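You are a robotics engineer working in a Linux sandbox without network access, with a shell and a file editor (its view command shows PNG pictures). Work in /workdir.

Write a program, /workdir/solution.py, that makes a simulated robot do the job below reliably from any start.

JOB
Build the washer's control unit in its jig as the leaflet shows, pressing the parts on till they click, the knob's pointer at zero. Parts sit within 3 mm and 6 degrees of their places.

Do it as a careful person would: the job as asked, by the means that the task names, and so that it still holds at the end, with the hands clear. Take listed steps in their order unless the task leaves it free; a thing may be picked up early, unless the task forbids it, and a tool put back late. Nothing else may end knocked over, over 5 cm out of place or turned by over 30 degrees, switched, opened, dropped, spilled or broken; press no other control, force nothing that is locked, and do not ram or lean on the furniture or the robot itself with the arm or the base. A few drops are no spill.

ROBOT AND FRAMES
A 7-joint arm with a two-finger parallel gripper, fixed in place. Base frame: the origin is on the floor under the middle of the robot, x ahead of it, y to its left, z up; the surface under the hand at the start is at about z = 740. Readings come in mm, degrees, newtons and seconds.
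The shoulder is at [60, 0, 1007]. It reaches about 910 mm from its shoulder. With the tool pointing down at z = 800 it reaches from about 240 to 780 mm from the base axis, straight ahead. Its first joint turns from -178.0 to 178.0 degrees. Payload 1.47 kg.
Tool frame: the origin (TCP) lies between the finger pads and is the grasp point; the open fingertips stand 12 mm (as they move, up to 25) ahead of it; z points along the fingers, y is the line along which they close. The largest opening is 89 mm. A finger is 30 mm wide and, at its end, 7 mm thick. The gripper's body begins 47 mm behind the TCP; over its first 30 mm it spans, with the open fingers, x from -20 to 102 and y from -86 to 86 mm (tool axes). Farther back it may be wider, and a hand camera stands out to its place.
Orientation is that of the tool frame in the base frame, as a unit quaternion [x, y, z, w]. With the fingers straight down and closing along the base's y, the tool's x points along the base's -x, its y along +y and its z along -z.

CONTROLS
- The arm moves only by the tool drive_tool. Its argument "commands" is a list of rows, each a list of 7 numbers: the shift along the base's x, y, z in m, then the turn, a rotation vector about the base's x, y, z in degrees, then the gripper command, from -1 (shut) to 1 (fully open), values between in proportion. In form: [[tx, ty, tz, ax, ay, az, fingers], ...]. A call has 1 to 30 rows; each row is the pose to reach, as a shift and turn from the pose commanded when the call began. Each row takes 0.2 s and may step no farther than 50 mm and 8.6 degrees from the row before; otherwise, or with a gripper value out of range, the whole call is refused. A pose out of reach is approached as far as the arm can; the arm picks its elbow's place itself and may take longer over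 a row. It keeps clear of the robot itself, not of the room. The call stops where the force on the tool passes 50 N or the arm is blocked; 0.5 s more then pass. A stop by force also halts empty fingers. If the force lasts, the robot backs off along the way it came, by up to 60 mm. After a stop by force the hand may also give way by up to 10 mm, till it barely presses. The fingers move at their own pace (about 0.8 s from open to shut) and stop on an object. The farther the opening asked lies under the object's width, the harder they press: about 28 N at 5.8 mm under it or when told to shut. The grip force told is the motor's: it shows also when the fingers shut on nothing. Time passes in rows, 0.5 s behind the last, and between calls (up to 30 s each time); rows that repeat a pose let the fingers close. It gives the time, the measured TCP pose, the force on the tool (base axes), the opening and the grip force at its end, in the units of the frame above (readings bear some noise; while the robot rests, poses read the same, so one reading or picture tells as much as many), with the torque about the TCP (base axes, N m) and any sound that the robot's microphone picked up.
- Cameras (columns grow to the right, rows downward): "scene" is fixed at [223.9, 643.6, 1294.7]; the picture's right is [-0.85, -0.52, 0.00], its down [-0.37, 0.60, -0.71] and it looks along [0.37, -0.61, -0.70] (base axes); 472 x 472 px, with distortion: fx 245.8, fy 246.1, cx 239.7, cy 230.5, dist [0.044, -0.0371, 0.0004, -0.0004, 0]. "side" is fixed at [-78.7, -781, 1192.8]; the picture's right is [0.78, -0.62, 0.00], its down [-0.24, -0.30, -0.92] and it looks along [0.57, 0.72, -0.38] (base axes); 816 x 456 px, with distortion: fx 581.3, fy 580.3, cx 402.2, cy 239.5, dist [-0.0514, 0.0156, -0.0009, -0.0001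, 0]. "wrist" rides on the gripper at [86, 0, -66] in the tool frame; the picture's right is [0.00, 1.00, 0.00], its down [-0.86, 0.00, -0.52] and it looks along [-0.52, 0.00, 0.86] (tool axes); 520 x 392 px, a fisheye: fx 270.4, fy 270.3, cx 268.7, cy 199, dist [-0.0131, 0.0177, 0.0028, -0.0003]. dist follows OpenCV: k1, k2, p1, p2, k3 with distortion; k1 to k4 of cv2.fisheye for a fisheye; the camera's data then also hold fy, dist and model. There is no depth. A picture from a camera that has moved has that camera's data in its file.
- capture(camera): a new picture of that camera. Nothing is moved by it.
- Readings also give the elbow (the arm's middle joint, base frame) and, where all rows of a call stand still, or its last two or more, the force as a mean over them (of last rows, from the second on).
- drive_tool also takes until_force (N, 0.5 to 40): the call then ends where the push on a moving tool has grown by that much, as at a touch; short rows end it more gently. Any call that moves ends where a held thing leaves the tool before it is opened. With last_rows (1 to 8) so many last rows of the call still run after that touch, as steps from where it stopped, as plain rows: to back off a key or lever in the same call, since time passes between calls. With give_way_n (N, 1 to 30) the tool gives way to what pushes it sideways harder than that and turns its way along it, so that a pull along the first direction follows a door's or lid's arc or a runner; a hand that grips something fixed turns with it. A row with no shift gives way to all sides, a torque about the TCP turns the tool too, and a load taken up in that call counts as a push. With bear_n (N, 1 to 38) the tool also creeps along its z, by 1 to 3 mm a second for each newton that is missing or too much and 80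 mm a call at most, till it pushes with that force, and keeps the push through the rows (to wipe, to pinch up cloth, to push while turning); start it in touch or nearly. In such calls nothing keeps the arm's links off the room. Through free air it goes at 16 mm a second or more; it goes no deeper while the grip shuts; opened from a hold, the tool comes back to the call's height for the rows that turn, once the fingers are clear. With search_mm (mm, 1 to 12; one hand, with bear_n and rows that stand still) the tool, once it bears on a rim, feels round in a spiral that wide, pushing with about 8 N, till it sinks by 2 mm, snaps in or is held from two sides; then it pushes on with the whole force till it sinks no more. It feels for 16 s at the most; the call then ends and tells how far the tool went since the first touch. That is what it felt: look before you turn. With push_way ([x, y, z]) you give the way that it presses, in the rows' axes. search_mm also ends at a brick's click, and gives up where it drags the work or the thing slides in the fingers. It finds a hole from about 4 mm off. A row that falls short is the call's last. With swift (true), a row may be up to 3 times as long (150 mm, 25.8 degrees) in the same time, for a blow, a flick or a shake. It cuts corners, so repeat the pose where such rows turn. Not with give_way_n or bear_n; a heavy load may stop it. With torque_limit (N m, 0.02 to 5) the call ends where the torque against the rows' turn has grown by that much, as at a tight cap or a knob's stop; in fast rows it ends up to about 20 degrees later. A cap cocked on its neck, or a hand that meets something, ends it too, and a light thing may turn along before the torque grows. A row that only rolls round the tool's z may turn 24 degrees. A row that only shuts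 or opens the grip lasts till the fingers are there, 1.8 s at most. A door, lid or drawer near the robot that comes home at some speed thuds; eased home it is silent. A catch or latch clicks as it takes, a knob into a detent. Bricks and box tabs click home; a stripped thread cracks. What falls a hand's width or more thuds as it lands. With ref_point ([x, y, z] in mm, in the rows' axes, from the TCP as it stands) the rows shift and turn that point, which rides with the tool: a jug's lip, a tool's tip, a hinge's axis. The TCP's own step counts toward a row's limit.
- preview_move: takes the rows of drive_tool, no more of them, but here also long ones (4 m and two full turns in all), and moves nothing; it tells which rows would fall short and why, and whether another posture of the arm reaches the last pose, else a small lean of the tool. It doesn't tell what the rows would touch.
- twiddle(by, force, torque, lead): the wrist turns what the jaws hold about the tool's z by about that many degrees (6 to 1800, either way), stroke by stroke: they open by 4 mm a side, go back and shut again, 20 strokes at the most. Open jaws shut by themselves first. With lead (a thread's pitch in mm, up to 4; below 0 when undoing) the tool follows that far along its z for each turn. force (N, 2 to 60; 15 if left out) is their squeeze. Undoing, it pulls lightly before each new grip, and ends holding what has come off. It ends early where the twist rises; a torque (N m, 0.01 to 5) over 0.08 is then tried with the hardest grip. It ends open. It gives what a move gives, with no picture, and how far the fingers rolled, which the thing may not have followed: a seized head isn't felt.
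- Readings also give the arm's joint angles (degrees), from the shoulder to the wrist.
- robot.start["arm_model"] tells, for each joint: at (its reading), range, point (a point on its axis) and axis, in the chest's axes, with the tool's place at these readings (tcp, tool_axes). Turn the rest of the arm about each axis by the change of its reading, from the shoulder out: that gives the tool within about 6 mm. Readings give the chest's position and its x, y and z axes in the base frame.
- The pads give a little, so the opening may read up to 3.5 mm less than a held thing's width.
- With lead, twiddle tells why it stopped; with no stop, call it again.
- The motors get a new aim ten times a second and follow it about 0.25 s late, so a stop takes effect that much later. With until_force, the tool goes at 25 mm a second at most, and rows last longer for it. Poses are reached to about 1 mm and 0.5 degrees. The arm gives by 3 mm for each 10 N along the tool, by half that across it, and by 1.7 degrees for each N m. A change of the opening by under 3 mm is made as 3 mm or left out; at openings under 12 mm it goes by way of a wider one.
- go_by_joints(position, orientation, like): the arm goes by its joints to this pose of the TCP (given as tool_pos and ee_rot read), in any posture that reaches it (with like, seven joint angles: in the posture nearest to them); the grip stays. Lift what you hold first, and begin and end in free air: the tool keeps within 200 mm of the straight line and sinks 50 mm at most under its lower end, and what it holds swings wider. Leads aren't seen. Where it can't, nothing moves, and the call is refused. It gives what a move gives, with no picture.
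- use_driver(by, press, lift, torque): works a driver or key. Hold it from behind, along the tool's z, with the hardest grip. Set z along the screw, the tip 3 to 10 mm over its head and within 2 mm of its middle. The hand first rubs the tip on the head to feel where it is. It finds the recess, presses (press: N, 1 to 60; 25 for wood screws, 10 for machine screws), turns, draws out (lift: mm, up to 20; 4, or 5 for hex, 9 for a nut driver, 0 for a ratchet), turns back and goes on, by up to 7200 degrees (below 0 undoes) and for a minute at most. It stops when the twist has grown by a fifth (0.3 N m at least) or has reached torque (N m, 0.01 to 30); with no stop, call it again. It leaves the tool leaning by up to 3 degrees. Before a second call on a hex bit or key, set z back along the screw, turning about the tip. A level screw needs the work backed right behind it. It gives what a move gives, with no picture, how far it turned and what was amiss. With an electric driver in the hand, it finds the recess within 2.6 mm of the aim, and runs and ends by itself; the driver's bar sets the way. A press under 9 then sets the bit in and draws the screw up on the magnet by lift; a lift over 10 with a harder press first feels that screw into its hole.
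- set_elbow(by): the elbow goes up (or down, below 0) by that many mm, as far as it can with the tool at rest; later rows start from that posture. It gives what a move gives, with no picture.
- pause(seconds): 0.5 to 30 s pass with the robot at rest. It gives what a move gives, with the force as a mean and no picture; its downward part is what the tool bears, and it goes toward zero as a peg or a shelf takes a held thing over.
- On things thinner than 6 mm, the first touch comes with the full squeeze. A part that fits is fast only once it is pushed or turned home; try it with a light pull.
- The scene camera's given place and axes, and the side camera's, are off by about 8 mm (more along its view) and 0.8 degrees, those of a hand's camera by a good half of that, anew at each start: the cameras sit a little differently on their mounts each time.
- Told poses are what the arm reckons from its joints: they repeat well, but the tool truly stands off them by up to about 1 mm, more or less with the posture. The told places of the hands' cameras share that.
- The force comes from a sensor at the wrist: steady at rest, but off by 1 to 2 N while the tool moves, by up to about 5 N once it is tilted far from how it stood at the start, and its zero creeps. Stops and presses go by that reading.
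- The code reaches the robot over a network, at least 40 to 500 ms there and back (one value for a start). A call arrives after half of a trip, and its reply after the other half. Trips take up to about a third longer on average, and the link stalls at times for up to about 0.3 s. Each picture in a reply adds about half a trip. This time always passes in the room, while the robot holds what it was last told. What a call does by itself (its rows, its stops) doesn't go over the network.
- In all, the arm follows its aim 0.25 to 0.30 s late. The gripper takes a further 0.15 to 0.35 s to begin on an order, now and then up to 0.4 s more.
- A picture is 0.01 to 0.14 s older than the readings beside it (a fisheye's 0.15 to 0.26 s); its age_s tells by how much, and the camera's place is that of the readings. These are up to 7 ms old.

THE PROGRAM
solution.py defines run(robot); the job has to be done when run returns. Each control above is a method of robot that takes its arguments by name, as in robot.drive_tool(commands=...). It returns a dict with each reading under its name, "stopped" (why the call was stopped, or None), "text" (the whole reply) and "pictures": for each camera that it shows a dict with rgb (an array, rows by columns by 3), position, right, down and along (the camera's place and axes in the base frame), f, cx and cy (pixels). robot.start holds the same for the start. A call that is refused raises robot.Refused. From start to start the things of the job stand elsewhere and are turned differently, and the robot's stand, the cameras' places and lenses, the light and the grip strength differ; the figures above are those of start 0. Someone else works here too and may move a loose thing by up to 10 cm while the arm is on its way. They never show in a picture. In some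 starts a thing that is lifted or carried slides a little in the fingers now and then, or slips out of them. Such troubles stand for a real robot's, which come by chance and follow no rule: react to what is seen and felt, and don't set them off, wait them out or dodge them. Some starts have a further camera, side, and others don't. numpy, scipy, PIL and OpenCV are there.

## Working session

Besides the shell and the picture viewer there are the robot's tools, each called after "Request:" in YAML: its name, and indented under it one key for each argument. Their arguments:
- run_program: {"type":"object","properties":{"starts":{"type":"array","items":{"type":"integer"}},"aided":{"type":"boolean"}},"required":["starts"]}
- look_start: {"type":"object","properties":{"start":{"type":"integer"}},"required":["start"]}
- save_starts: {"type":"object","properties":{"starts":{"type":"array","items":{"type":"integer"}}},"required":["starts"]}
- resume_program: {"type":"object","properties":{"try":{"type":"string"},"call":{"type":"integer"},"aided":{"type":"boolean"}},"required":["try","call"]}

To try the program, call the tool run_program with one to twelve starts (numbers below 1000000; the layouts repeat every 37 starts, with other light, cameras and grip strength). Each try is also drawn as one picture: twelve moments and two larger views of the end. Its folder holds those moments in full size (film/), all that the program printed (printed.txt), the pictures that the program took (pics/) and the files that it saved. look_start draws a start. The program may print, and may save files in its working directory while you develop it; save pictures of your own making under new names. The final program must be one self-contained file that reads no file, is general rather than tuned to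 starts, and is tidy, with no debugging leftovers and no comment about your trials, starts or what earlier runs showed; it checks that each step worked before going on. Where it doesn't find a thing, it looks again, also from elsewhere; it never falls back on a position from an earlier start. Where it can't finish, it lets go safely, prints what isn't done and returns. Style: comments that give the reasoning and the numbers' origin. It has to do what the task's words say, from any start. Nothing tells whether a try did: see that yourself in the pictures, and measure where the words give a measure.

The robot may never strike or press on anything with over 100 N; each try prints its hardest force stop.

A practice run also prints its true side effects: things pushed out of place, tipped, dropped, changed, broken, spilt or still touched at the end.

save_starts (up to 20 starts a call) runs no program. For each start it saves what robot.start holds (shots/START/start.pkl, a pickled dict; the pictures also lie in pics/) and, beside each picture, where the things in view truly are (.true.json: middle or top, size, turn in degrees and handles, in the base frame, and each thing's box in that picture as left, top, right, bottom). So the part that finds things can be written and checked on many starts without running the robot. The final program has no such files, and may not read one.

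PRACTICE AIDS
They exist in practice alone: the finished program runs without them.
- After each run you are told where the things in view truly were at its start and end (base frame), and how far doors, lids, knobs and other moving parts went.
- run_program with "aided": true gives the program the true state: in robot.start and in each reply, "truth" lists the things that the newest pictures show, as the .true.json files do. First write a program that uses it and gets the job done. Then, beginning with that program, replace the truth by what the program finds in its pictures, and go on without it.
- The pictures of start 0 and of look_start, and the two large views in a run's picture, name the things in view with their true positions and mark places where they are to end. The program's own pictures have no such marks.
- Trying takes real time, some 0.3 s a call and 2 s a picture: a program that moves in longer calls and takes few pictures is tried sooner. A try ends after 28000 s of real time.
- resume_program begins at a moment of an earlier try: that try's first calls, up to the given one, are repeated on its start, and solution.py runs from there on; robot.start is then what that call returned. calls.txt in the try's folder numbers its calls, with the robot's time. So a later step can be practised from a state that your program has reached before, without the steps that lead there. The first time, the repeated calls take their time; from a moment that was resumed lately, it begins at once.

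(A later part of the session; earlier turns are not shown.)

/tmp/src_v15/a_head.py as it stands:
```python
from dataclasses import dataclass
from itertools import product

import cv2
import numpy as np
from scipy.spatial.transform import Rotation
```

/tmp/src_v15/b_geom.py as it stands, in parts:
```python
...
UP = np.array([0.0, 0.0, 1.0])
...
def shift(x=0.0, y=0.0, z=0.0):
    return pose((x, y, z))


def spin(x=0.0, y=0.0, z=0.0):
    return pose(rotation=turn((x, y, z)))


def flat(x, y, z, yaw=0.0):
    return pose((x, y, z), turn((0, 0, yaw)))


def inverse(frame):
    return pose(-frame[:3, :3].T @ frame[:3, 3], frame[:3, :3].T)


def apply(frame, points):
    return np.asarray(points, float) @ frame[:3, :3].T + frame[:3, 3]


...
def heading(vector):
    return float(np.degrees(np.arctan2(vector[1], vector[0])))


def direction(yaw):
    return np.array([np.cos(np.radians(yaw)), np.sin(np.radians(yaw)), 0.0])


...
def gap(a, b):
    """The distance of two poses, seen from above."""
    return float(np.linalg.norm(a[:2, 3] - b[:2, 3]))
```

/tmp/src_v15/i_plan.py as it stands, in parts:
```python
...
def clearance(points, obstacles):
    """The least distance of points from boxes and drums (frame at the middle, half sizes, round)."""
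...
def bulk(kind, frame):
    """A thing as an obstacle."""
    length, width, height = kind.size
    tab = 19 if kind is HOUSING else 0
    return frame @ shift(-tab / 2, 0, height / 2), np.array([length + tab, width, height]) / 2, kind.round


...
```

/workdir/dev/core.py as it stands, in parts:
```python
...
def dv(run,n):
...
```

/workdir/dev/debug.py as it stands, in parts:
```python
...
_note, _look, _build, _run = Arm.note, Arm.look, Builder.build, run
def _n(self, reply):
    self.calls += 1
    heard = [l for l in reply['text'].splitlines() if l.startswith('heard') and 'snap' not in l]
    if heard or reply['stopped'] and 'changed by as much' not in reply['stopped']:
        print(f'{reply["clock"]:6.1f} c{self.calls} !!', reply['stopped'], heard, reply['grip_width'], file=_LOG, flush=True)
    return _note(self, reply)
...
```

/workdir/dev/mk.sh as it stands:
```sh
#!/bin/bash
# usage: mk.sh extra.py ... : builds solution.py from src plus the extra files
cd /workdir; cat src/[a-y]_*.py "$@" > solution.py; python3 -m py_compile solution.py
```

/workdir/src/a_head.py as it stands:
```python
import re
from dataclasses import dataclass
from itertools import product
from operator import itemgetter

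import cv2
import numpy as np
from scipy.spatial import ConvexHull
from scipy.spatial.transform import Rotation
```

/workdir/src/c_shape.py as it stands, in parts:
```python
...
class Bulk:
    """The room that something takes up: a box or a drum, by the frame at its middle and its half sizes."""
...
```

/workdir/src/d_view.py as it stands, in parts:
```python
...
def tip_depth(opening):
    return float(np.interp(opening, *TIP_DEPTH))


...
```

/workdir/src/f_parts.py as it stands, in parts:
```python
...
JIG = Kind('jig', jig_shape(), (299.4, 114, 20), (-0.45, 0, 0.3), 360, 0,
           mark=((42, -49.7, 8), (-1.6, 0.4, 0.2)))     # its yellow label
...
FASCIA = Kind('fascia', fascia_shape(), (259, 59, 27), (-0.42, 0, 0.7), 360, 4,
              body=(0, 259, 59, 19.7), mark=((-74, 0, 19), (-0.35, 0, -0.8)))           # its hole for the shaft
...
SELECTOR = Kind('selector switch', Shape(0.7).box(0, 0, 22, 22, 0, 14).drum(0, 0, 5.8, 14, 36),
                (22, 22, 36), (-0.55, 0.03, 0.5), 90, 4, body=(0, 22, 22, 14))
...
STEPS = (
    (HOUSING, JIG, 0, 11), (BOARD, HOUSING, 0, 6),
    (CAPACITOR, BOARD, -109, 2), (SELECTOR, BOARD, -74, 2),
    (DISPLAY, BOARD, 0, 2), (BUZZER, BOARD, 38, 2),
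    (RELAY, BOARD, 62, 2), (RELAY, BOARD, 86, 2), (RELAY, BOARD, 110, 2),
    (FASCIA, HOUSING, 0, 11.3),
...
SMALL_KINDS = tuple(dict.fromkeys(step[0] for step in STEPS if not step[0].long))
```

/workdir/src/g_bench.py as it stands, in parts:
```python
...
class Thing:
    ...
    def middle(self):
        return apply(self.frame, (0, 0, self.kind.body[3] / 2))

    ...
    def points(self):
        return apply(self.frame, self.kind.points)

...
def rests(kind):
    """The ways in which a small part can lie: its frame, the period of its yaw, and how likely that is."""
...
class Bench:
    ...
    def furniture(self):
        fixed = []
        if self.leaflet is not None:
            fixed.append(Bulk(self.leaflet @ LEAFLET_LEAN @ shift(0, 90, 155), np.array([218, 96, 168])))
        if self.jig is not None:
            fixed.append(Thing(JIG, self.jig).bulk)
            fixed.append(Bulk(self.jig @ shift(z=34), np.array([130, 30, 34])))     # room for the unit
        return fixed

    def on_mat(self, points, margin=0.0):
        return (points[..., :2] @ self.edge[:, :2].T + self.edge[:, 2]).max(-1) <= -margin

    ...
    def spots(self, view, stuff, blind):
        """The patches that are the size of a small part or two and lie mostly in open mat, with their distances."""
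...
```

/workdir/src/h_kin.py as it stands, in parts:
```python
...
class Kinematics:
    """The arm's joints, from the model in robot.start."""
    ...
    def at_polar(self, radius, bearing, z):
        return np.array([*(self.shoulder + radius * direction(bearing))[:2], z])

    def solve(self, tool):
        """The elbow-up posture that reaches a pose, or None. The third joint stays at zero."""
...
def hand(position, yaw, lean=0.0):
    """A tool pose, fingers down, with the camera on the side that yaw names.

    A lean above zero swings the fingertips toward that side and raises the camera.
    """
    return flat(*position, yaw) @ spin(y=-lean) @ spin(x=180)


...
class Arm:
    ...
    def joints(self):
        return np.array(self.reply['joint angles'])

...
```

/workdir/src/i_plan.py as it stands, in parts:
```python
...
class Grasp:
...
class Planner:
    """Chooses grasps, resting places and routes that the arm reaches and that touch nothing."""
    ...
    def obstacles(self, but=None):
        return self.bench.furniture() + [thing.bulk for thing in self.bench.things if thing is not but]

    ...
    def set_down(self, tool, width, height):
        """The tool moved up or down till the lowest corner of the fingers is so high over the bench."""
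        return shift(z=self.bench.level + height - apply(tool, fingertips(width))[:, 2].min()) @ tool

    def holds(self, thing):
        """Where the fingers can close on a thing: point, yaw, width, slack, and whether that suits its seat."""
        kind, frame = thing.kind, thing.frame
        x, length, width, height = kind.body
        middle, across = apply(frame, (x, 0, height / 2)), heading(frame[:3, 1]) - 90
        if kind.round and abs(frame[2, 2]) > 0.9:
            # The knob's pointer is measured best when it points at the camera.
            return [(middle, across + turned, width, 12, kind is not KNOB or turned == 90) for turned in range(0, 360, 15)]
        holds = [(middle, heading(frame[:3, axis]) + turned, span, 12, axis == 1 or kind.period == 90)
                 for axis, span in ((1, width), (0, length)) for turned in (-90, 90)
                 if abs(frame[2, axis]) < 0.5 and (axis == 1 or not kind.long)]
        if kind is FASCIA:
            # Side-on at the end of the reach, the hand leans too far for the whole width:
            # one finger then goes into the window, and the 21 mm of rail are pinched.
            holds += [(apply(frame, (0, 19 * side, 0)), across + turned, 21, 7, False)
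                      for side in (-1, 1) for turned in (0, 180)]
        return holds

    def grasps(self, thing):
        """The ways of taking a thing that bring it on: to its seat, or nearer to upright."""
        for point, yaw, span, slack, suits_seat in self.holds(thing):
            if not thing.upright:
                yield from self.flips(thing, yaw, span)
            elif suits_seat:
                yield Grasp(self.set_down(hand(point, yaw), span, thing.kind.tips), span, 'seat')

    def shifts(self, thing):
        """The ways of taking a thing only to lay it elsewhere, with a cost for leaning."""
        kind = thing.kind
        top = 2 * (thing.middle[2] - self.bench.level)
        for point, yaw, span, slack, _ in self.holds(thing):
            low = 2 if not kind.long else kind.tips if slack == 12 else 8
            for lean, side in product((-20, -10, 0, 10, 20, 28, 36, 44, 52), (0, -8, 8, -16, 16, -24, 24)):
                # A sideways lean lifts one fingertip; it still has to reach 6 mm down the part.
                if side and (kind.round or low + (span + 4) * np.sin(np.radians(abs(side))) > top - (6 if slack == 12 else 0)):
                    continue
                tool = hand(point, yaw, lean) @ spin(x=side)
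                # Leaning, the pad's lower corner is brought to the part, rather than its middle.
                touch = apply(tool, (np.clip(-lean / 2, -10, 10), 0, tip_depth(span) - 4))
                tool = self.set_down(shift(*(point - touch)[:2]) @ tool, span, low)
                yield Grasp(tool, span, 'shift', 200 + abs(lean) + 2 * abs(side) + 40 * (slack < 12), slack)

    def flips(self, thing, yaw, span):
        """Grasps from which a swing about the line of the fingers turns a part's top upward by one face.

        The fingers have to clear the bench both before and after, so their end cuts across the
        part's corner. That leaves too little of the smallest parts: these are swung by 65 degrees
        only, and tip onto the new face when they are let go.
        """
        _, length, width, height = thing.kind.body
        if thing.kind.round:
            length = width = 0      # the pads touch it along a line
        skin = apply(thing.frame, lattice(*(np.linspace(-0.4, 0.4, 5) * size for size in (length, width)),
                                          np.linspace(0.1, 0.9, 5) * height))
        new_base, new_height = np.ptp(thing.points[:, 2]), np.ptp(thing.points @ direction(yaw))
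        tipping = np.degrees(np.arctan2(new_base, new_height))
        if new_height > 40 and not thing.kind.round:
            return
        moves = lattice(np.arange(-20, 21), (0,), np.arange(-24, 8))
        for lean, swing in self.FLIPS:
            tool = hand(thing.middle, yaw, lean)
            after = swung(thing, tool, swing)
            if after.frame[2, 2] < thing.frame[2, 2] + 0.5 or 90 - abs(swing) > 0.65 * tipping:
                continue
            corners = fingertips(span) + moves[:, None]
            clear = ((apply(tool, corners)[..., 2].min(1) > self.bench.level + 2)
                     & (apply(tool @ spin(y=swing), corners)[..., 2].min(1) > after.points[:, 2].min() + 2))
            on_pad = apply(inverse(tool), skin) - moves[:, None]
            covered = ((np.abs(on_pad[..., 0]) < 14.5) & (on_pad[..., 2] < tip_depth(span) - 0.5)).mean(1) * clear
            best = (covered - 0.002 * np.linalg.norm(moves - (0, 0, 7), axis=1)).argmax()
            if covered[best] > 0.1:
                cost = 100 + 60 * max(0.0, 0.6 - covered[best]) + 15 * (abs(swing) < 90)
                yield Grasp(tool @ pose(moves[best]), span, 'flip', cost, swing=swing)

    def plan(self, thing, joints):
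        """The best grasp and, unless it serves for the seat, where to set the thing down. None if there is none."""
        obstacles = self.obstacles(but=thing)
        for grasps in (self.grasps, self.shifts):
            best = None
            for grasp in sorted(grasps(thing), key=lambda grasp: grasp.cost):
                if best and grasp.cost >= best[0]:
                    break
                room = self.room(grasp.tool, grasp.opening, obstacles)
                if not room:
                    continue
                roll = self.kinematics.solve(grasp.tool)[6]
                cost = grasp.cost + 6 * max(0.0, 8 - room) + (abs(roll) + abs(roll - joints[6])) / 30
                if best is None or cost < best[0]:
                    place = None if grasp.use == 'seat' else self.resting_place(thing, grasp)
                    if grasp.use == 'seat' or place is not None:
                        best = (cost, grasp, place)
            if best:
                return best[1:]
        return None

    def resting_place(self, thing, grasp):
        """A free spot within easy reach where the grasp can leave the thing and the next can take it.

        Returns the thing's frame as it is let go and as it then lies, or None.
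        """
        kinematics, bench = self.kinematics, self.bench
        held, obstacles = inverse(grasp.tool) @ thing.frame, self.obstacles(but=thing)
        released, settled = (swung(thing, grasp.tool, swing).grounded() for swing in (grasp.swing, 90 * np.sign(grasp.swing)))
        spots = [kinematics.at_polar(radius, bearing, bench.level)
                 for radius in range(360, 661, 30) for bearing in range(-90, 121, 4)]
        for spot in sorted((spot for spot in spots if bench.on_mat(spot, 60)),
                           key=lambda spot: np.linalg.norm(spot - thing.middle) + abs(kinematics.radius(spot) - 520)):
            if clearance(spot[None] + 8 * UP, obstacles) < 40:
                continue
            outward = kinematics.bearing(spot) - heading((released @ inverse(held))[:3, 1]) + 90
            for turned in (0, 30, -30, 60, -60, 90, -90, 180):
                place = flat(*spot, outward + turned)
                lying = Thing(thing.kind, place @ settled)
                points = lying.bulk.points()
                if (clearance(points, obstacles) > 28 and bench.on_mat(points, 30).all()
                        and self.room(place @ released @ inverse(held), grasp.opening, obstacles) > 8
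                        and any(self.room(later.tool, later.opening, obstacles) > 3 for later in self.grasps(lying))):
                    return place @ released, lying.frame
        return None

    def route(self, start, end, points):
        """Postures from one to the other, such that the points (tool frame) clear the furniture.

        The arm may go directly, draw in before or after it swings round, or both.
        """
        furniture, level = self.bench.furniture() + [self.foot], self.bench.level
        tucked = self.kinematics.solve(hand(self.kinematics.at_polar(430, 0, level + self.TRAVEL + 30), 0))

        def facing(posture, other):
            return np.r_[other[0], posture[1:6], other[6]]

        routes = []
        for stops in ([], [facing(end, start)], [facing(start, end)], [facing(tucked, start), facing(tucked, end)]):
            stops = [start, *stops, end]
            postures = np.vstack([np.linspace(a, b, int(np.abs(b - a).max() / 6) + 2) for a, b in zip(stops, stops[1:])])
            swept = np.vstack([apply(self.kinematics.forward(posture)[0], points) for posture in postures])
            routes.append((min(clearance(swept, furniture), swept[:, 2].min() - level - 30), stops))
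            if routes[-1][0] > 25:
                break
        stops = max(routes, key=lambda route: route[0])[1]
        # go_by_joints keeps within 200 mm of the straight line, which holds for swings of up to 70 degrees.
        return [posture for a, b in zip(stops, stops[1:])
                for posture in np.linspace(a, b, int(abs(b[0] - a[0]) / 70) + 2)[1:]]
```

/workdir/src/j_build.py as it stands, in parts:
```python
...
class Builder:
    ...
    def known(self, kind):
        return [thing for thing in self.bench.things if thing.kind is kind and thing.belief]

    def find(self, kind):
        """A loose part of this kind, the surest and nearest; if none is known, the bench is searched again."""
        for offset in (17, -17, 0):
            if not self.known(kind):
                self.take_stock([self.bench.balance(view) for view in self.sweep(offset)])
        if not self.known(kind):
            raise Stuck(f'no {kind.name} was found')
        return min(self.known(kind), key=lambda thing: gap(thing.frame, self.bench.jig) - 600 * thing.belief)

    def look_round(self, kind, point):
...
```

```bash
cd /workdir && grep -n -i "lying\|upright\|stand" /tmp/src_v15/i_plan.py /tmp/src_v15/j_build.py | head -20; sed -n '/def grasps/,/def plan/p' /tmp/src_v15/i_plan.py; grep -h -A8 "===== selector" runs/015_start[45]/log.txt | cut -c1-200
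```

```text
/tmp/src_v15/i_plan.py:45:    use: str            # 'seat': straight to its seat; 'flip': to stand it up; 'shift': to lay it nearer
/tmp/src_v15/i_plan.py:99:        """Where the last look at a part is taken. The camera has to stand back to see a long one's near end."""
/tmp/src_v15/i_plan.py:114:        if thing.upright and kind.round:
/tmp/src_v15/i_plan.py:118:        elif thing.upright and not kind.long:
/tmp/src_v15/i_plan.py:120:        elif thing.upright and kind is FASCIA:
/tmp/src_v15/i_plan.py:126:            if thing.upright and fits_seat:
/tmp/src_v15/i_plan.py:128:            if not thing.upright and abs(frame[2, 2]) < 0.3:
/tmp/src_v15/i_plan.py:130:            top = kind.body[3] if thing.upright else 2 * (middle[2] - self.bench.level)
/tmp/src_v15/i_plan.py:143:        """A grasp of a lying part from its top end, such that a quarter turn stands it up.
/tmp/src_v15/j_build.py:157:        """Takes a part as its seat needs it, first standing it up or bringing it nearer if need be."""
    def grasps(self, thing):
        """All the ways of taking a thing, with a cost for leaning."""
        kind, frame = thing.kind, thing.frame
        x, length, width, height = kind.body
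        middle = apply(frame, (x, 0, height / 2))
        across = heading(frame[:3, 1]) - 90
        ways = [(middle, across + turned, width, kind is not KNOB, 12) for turned in (0, 180)]
        if thing.upright and kind.round:
            # The knob's pointer is measured best when it points at the camera.
            ways += [(middle, across + turned, width, kind is not KNOB or turned == 90, 12)
                     for turned in range(15, 360, 15) if turned != 180]
        elif thing.upright and not kind.long:
            ways += [(middle, across + turned, length, kind.period == 90, 12) for turned in (90, 270)]
        elif thing.upright and kind is FASCIA:
            # Side-on at the end of the reach, the hand leans too far for the whole width:
            # one finger then goes into the window, and the 21 mm of rail are pinched.
            ways += [(apply(frame, (0, 19 * side, 0)), across + turned, 21, False, 7)
                     for side in (-1, 1) for turned in (0, 180)]
        for point, yaw, span, fits_seat, slack in ways:
            if thing.upright and fits_seat:
                yield Grasp(self.set_down(hand(point, yaw), span, kind.tips), span, 'seat')
            if not thing.upright and abs(frame[2, 2]) < 0.3:
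                yield self.flip(thing, middle, yaw, span)
            top = kind.body[3] if thing.upright else 2 * (middle[2] - self.bench.level)
            low = 2 if not kind.long else kind.tips if slack == 12 else 8
            for lean, side in product((-20, -10, 0, 10, 20, 28, 36, 44, 52), (0, -8, 8, -16, 16, -24, 24)):
                # A sideways lean lifts one fingertip; it still has to reach 6 mm down the part.
                if side and (kind.round or low + (span + 4) * np.sin(np.radians(abs(side))) > top - (6 if slack == 12 else 0)):
                    continue
                tool = hand(point, yaw, lean) @ spin(x=side)
                # Leaning, the pad's lower corner is brought to the part, rather than its middle.
                touch = apply(tool, (np.clip(-lean / 2, -10, 10), 0, tip_depth(span) - 4))
                tool = self.set_down(shift(*(point - touch)[:2]) @ tool, span, low)
                yield Grasp(tool, span, 'shift', 200 + abs(lean) + 2 * abs(side) + 40 * (slack < 12), slack)

    def flip(self, thing, middle, yaw, span):
        """A grasp of a lying part from its top end, such that a quarter turn stands it up.

        The turn is shared out as 28 and 62 degrees of lean: on the camera's side the
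        hand can't go lower than that. The fingers' end cuts across the part's corner,
        2 mm inside both the side that lies on the bench and the foot.
        """
        camera_at_top = direction(yaw) @ thing.frame[:3, 2] > 0
        tool = self.set_down(hand(middle, yaw, -28 if camera_at_top else 62), span, 2)
        corners = apply(inverse(thing.frame) @ tool, lattice((-15, 15), (0,), (tip_depth(span),)))
        return Grasp(shift(*thing.frame[:3, 2] * (2 - corners[:, 2].min())) @ tool, span, 'flip', 100)

    def plan(self, thing, joints):
 168.7 c115 v27 ===== selector switch -74
 174.4 c118 v28 seen selector switch <selector switch [570.7 117.1] 39 LYING b=0.65> (<shift yaw -141 lean 0/0> [[549.8 118.5 751. ]])
 180.7 c121 v28 gripped 22.10 22 28.00 [ 0.17 -0.3  -0.11]
 180.7 c122 v28    truth in tool selector switch [ 0.62  0.1  -0.04] 23.86 90
 180.7 c122 v29 held [-0.87 -0.    1.08] [-0.    1.47  0.  ] 0.65 [-0.07  0.03 -0.  ] [-0.   -0.   -0.51] 0.62
 185.3 c126 v29    truth in tool selector switch [ 0.94 -0.21  0.18] -25.02 90
 185.3 c126 v30 held [-2.28 -0.    2.06] [-0.    1.18 -0.  ] 0.76 [-0.57  0.35 -0.  ] [ 0.   -0.    0.05] 0.37
 188.2 c127 v30 laid [ 0.53  0.2  -0.  ] (0.10 -0.30 0.20) 22.10
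 195.7 c133 v31 seen selector switch <selector switch [550.4 119.4] 44 LYING b=0.57> (<flip yaw -136 lean -28/0> [[554.9 123.4 740. ]])
--
 174.8 c125 v30 ===== selector switch -74
 179.7 c128 v31 seen selector switch <selector switch [518.2 225.6] 30 LYING b=0.63> (<shift yaw -150 lean 0/0> [[512.6 227.5 750.7]])
 185.5 c131 v31 gripped 22.00 22 27.60 [ 0.4   0.26 -0.32]
 185.5 c132 v31    truth in tool selector switch [-0.12  0.16 -0.3 ] 21.23 90
 185.5 c132 v32 held [-1.47 -0.    0.97] [0.   1.22 0.  ] 0.71 [-0.74  0.16 -0.  ] [ 0.    0.   -0.33] 0.60
 190.8 c136 v32    truth in tool selector switch [ 0.03  0.2  -0.1 ] -8.47 90
 190.8 c136 v33 held [-0.57 -0.    0.67] [-0.   -0.27 -0.  ] 0.66 [ 0.21 -0.52 -0.  ] [0.   0.   0.06] 0.36
 193.4 c137 v33 laid [ 0.18 -0.14  0.2 ] (-0.60 -0.20 0.40) 22.00
 199.9 c143 v34 seen selector switch <selector switch [513.6 226.3] -33 LYING b=0.46> (<flip yaw -213 lean -28/0> [[518.4 223.6 739.7]])
```

```bash
cd /workdir && python3 - <<'EOF'
p='src/i_plan.py'; s=open(p).read()
s=s.replace('''        new_base, new_height = np.ptp(thing.points[:, 2]), np.ptp(thing.points @ direction(yaw))
''','''        body = thing.points[thing.kind.points[:, 2] < height + 1]
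        new_base, new_height = np.ptp(body[:, 2]), np.ptp(body @ direction(yaw))
''')
s=s.replace("np.arange(-24, 8))","np.arange(-32, 8))")
s=s.replace("+ 15 * (abs(swing) < 90)","+ 25 * (abs(swing) < 90)")
old=s[s.index("        for grasps in (self.grasps, self.shifts):"):s.index("    def resting_place(self, thing, grasp):")]
new='''        for grasps in (self.grasps, self.shifts):
            rated = []
            for grasp in sorted(grasps(thing), key=lambda grasp: grasp.cost):
                if len(rated) > 3 and grasp.cost >= min(cost for cost, _ in rated):
                    break
                room = self.room(grasp.tool, grasp.opening, obstacles)
                if room:
                    roll = self.kinematics.solve(grasp.tool)[6]
                    rated.append((grasp.cost + 6 * max(0.0, 8 - room) + (abs(roll) + abs(roll - joints[6])) / 30, grasp))
            # The search for a place takes seconds where there is none, so few grasps get one.
            for _, grasp in sorted(rated, key=itemgetter(0))[:4]:
                place = None if grasp.use == 'seat' else self.resting_place(thing, grasp)
                if grasp.use == 'seat' or place is not None:
                    return grasp, place
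        return None

'''
s=s.replace(old,new)
old=s[s.index("        spots = [kinematics.at_polar(radius, bearing, bench.level)"):s.index("    def route(self")]
new='''        spots = [kinematics.at_polar(radius, bearing, bench.level)
                 for radius in range(360, 661, 30) for bearing in range(-90, 121, 4)]
        spots.sort(key=lambda spot: np.linalg.norm(spot - thing.middle) + abs(kinematics.radius(spot) - 520))
        facing, own = heading((released @ inverse(held))[:3, 1]) - 90, Thing(thing.kind, settled).bulk.points()
        places = (flat(*spot, kinematics.bearing(spot) - facing + turned)
                  for spot in spots if bench.on_mat(spot, 60) and clearance(spot[None] + 8 * UP, obstacles) > 40
                  for turned in (0, 30, -30, 60, -60, 90, -90, 180))
        free = (place for place in places
                if bench.on_mat(apply(place, own), 30).all() and clearance(apply(place, own), obstacles) > 28)
        for place in islice(free, 400):
            later = self.grasps(Thing(thing.kind, place @ settled))
            if (self.room(place @ released @ inverse(held), grasp.opening, obstacles) > 8
                    and any(self.room(then.tool, then.opening, obstacles) > 3 for then in later)):
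                return place @ released, place @ settled
        return None

'''
s=s.replace(old,new)
open(p,'w').write(s)
p='src/a_head.py'; s=open(p).read()
s=s.replace("from itertools import product","from itertools import islice, product"); open(p,'w').write(s)
EOF
cat > dev/t_planall.py <<'EOF'
"""Plans every thing of surveyed layouts through to its seat grasp; also tumbled parts at random places."""
from core import *
rng=np.random.default_rng(0)
def chain(P,th,J):
    uses=[]; t0=time.process_time()
    for _ in range(5):
        pl=P.plan(th,J)
        if pl is None: uses.append('NONE'); break
        g,place=pl; uses.append(g.use+(f'{g.swing:.0f}' if g.swing else ''))
        if place is None: break
        P.bench.things.remove(th); th=Thing(th.kind,place[1]); P.bench.things.append(th)
    return uses,time.process_time()-t0,th
for run in sys.argv[2:]:
    s=int(run.split('start')[1]); K=Kinematics(pickle.load(open(f'/workdir/shots/{s%37}/start.pkl','rb')))
    v=dv(run,16); P=Planner(K,v.bench); J=np.zeros(7); out=[]
    if sys.argv[1]=='real':
        for step in STEPS:
            c=[t for t in P.bench.things if t.kind is step[0]]
            if not c: out.append(f'no {step[0].name}'); continue
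            uses,dt,th=chain(P,c[0],J); P.bench.things.remove(th)
            if len(uses)>1 or uses[0]!='seat' or dt>1: out.append(f'{step[0].name[:8]}:{"/".join(uses)} {dt:.1f}s')
    else:
        for kind in SMALL_KINDS[:10]:
            for i,(rest,_,_) in enumerate(rests(kind)):
                if not i: continue
                while True:
                    th=Thing(kind,flat(*K.at_polar(rng.uniform(330,760),rng.uniform(-50,90),P.bench.level),rng.uniform(0,360))@rest)
                    if P.bench.on_mat(th.middle,30) and clearance(th.bulk.points(),P.obstacles())>8: break
                r=K.radius(th.middle); cl=clearance(th.bulk.points(),P.obstacles())
                P.bench.things.append(th); uses,dt,th=chain(P,th,J); P.bench.things.remove(th)
                out.append(f'{kind.name[:8]}{i}:{"/".join(uses)} {dt:.1f}s'+(f' r{r:.0f} c{cl:.0f}' if 'NONE' in uses else ''))
    print(run,'; '.join(out),flush=True)
EOF
cd dev && timeout 400 python3 t_planall.py real 017_start{0,3,6,7,10,11,12,13} 016_start{1,4,5,8} 015_start{2,9}
```

```text
017_start0 selector:flip90/seat 0.1s; green ca:shift/seat 0.4s
017_start3 selector:shift/flip90/seat 0.3s; fascia:shift/seat 0.1s
017_start6 capacito:shift/seat 0.4s; selector:shift/flip90/seat 0.2s; relay:shift/seat 0.1s; dial rin:shift/seat 0.5s; red cap:shift/seat 0.3s
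017_start7 selector:shift/flip90/seat 0.3s; relay:shift/seat 0.3s; fascia:shift/seat 0.2s
017_start10 selector:shift/flip90/seat 0.2s
017_start11 circuit :shift/seat 0.2s; capacito:shift/seat 0.6s; selector:shift/flip90/seat 0.2s; fascia:shift/seat 0.4s; dial rin:shift/seat 1.0s; programm:shift/seat 0.3s; grey cap:NONE 0.1s; grey cap:shift/seat 0.5s
017_start12 selector:flip65/seat 0.1s; green ca:shift/seat 0.4s
017_start13 selector:flip90/seat 0.1s; fascia:shift/seat 0.7s; dial rin:shift/seat 0.6s; display :shift/seat 0.2s; grey cap:shift/seat 0.5s; grey cap:shift/seat 0.4s
016_start1 circuit :shift/seat 0.1s; selector:shift/flip65/seat 0.3s; fascia:shift/seat 1.3s; programm:shift/seat 0.6s
016_start4 selector:shift/flip90/seat 0.2s; relay:shift/seat 0.1s; relay:shift/seat 0.1s; fascia:shift/seat 0.8s; programm:shift/seat 0.3s
016_start5 no housing; no circuit board; no capacitor; no selector switch; no display module; no buzzer; no relay; no relay; no relay; no fascia; no dial ring; no display bezel; no programme knob; no red cap; no grey cap; no grey cap; no grey cap; no green cap
016_start8 selector:flip90/seat 0.2s; fascia:shift/seat 0.1s; programm:shift/seat 0.1s
015_start2 circuit :shift/seat 0.2s; selector:flip-65/seat 0.1s; fascia:shift/seat 0.8s; green ca:shift/seat 0.4s
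015_start9 no capacitor; selector:flip90/seat 0.1s; fascia:shift/seat 0.2s; programm:shift/seat 0.1s
```

```bash
cd /workdir/dev && cat > t4.py <<'EOF'
from core import *
K=Kinematics(pickle.load(open('/workdir/shots/11/start.pkl','rb'))); v=dv('017_start11',16); P=Planner(K,v.bench)
for th in v.things:
    print(th.kind.name,th.middle.round(),round(K.radius(th.middle)),th.upright, round(clearance(th.bulk.points(),P.obstacles(but=th))))
EOF
timeout 100 python3 t4.py; grep stock ../runs/017_start11/log.txt | cut -c1-1200;  timeout 400 python3 t_planall.py tumble 017_start{0,3,6,7}
```

```text
housing [156. 501. 745.] 510 True 17
circuit board [117. 723. 750.] 725 True 59
fascia [238. 789. 750.] 809 True 33
buzzer [522. 115. 748.] 476 True 85
display module [582. 203. 749.] 560 True 87
display bezel [454. 294. 745.] 492 True 29
grey cap [386. 371. 746.] 494 True 3
relay [313. 398. 749.] 471 True 38
capacitor [670. 531. 749.] 809 True 14
programme knob [574. 513. 752.] 726 True 22
grey cap [462. 531. 746.] 666 True 17
relay [484. 503. 749.] 658 True 20
green cap [538. 481. 746.] 678 True 24
dial ring [787. 332. 745.] 799 True 160
grey cap [609. 457. 746.] 714 True 42
red cap [599. 315. 746.] 624 True 32
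relay [548. 325. 749.] 587 True 33
selector switch [711.  81. 751.] 656 False 141
  75.5 c56 v15 stock 18 (<housing [156.4 501.1] -28 b=0.66> <circuit board [117.4 722.6] -52 b=0.90> <fascia [237.5 789.1] 116 b=0.67> <buzzer [522.1 115.1] 0 b=0.63> <display module [581.5 202.7] -23 b=0.62> <display bezel [454.3 294.4] 155 b=0.77> <grey cap [386.2 371.2] 0 b=0.55> <relay [313.1 397.7] 53 b=0.66> <capacitor [669.6 531.2] 0 b=0.66> <programme knob [574.  512.9] -93 b=0.67> <grey cap [462.4 530.6] 0 b=0.61> <relay [483.7 503.2] 137 b=0.58> <green cap [538.3 480.9] 0 b=0.74> <dial ring [787.3 331.6] 0 b=0.76> <grey cap [608.6 457.3] 0 b=0.55> <red cap [598.6 314.6] 0 b=0.56> <relay [548.3 325.1] 105 b=0.59> <selector switch [704.5  79.7] 8 LYING b=0.67>)
017_start0 capacito1:flip-65/flip-65/seat 0.7s; capacito2:flip-65/seat 0.2s; selector1:shift/flip90/seat 0.2s; display 1:shift/flip90/flip-65/seat 0.8s; display 2:NONE 0.1s r484 c11; buzzer1:flip-65/flip-65/seat 0.6s; buzzer2:flip-65/seat 0.1s; relay1:flip90/flip-65/seat 0.3s; relay2:shift/flip-90/seat 0.2s; relay3:shift/flip-65/seat 0.2s; dial rin1:flip90/seat 0.2s; display 1:shift/flip90/flip90/seat 0.4s; display 2:shift/flip-65/seat 0.7s; programm1:flip-90/flip90/seat 0.9s; programm2:shift/flip-90/seat 0.2s; red cap1:flip-65/flip-65/seat 0.9s; red cap2:flip-65/seat 0.1s; grey cap1:flip-65/flip-65/seat 0.7s; grey cap2:shift/flip-65/seat 0.2s
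017_start3 capacito1:flip-65/flip65/seat 1.0s; capacito2:shift/flip-65/seat 0.6s; selector1:flip90/seat 0.2s; display 1:flip90/flip-65/seat 0.2s; display 2:shift/flip90/seat 0.3s; buzzer1:flip-65/flip-65/seat 0.6s; buzzer2:shift/flip-65/seat 0.3s; relay1:flip-65/flip-65/seat 0.3s; relay2:flip65/seat 0.1s; relay3:flip-90/seat 0.1s; dial rin1:shift/flip90/seat 0.4s; display 1:flip-90/flip90/seat 0.4s; display 2:flip90/seat 0.1s; programm1:flip90/flip-90/seat 2.8s; programm2:flip-90/seat 0.1s; red cap1:flip-65/flip-65/seat 0.8s; red cap2:flip-65/seat 0.1s; grey cap1:flip-65/flip-65/seat 0.8s; grey cap2:NONE 0.1s r756 c40
017_start6 capacito1:flip90/flip-90/seat 1.5s; capacito2:flip-65/seat 0.1s; selector1:shift/flip65/seat 0.3s; display 1:shift/flip90/flip90/seat 1.0s; display 2:flip90/seat 0.1s; buzzer1:flip-65/flip-65/seat 0.8s; buzzer2:flip-65/seat 0.1s; relay1:flip90/flip-90/seat 1.2s; relay2:flip-65/seat 0.1s; relay3:shift/flip-65/seat 0.8s; dial rin1:shift/flip90/seat 0.4s; display 1:flip-90/flip65/seat 0.6s; display 2:flip90/seat 0.1s; programm1:flip90/flip-90/seat 0.7s; programm2:flip90/seat 0.1s; red cap1:flip-65/flip-65/seat 0.8s; red cap2:shift/flip-65/seat 0.2s; grey cap1:flip-65/flip-65/seat 1.9s; grey cap2:NONE 0.0s r590 c12
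017_start7 capacito1:flip-65/flip65/seat 1.0s; capacito2:shift/flip-90/seat 0.3s; selector1:shift/flip90/seat 0.3s; display 1:shift/flip90/flip-90/seat 0.5s; display 2:flip-90/seat 0.1s; buzzer1:flip-65/flip-65/seat 0.8s; buzzer2:flip-65/seat 0.1s; relay1:flip-90/flip90/seat 0.3s; relay2:shift/flip65/seat 0.3s; relay3:flip-65/seat 0.1s; dial rin1:flip-65/seat 0.1s; display 1:shift/flip90/flip90/seat 0.2s; display 2:flip-65/seat 0.1s; programm1:flip90/flip-90/seat 1.0s; programm2:flip90/seat 0.1s; red cap1:flip-65/flip-65/seat 3.6s; red cap2:shift/flip-65/seat 0.4s; grey cap1:flip-65/flip-65/seat 0.8s; grey cap2:shift/flip-65/seat 0.4s
```

```bash
cd /workdir && python3 - <<'EOF'
p='src/i_plan.py'; s=open(p).read()
old=s[s.index("        holds = [(middle, heading(frame[:3, axis]) + turned, span, 12,"):s.index("        if kind is FASCIA:")]
new='''        # A long part can't be taken by its ends, nor the selector by foot and shaft.
        spans = {1: width} if kind.long else {1: width, 0: length} if kind is SELECTOR else {1: width, 0: length, 2: height}
        holds = [(middle, heading(frame[:3, axis]) + turned, span, 12, axis == 1 or kind.period == 90)
                 for axis, span in spans.items() for turned in (-90, 90) if abs(frame[2, axis]) < 0.5]
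'''
s=s.replace(old,new)
old=s[s.index("    def shifts(self, thing):"):s.index("    def flips(self, thing, yaw, span):")]
new='''    def shifts(self, thing):
        """The ways of taking a thing only to lay it elsewhere: leaning to reach it, or off-centre to clear a neighbour."""
        kind = thing.kind
        top = 2 * (thing.middle[2] - self.bench.level)
        stances = list(product((-20, -10, 0, 10, 20, 28, 36, 44, 52), (0, -8, 8, -16, 16, -24, 24), (0,)))
        stances += product((0, 10), (0,), (-10, 10))
        for (point, yaw, span, slack, _), (lean, side, aside) in product(self.holds(thing), stances):
            low = 2 if not kind.long else kind.tips if slack == 12 else 8
            # A sideways lean lifts one fingertip; it still has to reach 6 mm down the part.
            if side and (kind.round or low + (span + 4) * np.sin(np.radians(abs(side))) > top - (6 if slack == 12 else 0)):
                continue
            tool = hand(point, yaw, lean) @ spin(x=side)
            # Leaning, the pad's lower corner is brought to the part, rather than its middle.
            touch = apply(tool, (aside or np.clip(-lean / 2, -10, 10), 0, tip_depth(span) - 4))
            tool = self.set_down(shift(*(point - touch)[:2]) @ tool, span, low)
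            cost = 200 + abs(lean) + 2 * abs(side) + 2 * abs(aside) + 40 * (slack < 12)
            yield Grasp(tool, span, 'shift', cost, min(slack, 8) if aside else slack)

'''
s=s.replace(old,new)
open(p,'w').write(s)
p='src/g_bench.py'; s=open(p).read()
old=s[s.index("            fixed.append(Thing(JIG, self.jig).bulk)"):s.index("        return fixed")]
new='''            # The jig's plate, its blocks, and the room for the unit.
            fixed += [Bulk(self.jig @ shift(z=half[2]), np.array(half))
                      for half in ((149.7, 57, 4.5), (142.2, 42.1, 10), (130, 30, 34))]
'''
s=s.replace(old,new); open(p,'w').write(s)
p='src/j_build.py'; s=open(p).read()
s=s.replace('''        """A loose part of this kind, the surest and nearest; if none is known, the bench is searched again."""''','''        """A loose part of this kind that can be taken, the surest and nearest; if none is known, it is searched for."""''')
s=s.replace('''        return min(self.known(kind), key=lambda thing: gap(thing.frame, self.bench.jig) - 600 * thing.belief)
''','''        things = sorted(self.known(kind), key=lambda thing: gap(thing.frame, self.bench.jig) - 600 * thing.belief)
        return next((thing for thing in things if self.planner.plan(thing, self.arm.joints)), things[0])
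''')
open(p,'w').write(s)
p='dev/debug.py'; s=open(p).read()
s=s.replace('''def _n(self, reply):
    self.calls += 1
''','''_T0 = _time.time()
def _n(self, reply):
    self.calls += 1
    if _time.process_time() > 300 or _time.time() - _T0 > 2100:
        print('WATCHDOG', _time.process_time(), _time.time() - _T0, file=_LOG, flush=True); raise SystemExit('watchdog')
''')
open(p,'w').write(s)
EOF
cd dev; (timeout 300 python3 t_planall.py real 017_start{0,3,6,7,10,11,12,13} > /tmp/a.txt &  timeout 300 python3 t_planall.py tumble 017_start{0,3,6,7,10,11,12,13} | tr ';' '\n' | grep -E "NONE|[0-9][0-9]\.[0-9]s|[4-9]\.[0-9]s"; wait; cat /tmp/a.txt)
```

```text
 red cap1:flip-65/flip-65/seat 4.9s
 red cap1:flip-65/flip-65/seat 4.9s
017_start12 capacito1:flip90/flip-65/seat 6.3s
 grey cap1:shift/flip-65/flip-65/seat 8.8s
 programm1:flip90/flip-65/seat 5.2s
017_start0 selector:flip90/seat 0.1s; green ca:shift/seat 0.4s
017_start3 selector:shift/flip90/seat 0.3s; fascia:shift/seat 0.2s
017_start6 capacito:shift/seat 0.5s; selector:shift/flip90/seat 0.2s; relay:shift/seat 0.1s; dial rin:shift/seat 0.6s; red cap:shift/seat 0.4s
017_start7 selector:shift/flip90/seat 0.3s; relay:shift/seat 0.4s; fascia:shift/seat 0.2s
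017_start10 selector:shift/flip90/seat 0.2s
017_start11 circuit :shift/seat 0.2s; capacito:shift/seat 0.8s; selector:shift/flip90/seat 0.2s; fascia:shift/seat 0.4s; dial rin:shift/seat 1.2s; programm:shift/seat 0.3s; grey cap:shift/seat 0.3s; grey cap:shift/seat 0.6s
017_start12 selector:flip65/seat 0.1s; green ca:shift/seat 0.6s
017_start13 selector:flip90/seat 0.1s; fascia:shift/seat 0.9s; dial rin:shift/seat 0.8s; display :shift/seat 0.3s; grey cap:shift/seat 0.5s; grey cap:shift/seat 0.4s
```

```bash
cd /workdir && cat >> dev/debug.py <<'EOF'
try:
    import resource as _res
    _res.setrlimit(_res.RLIMIT_CPU, (420, 430))
except Exception as _e:
    print('no rlimit', _e, file=_LOG)
EOF
dev/mk.sh dev/debug.py
```

```text
(no output)
```

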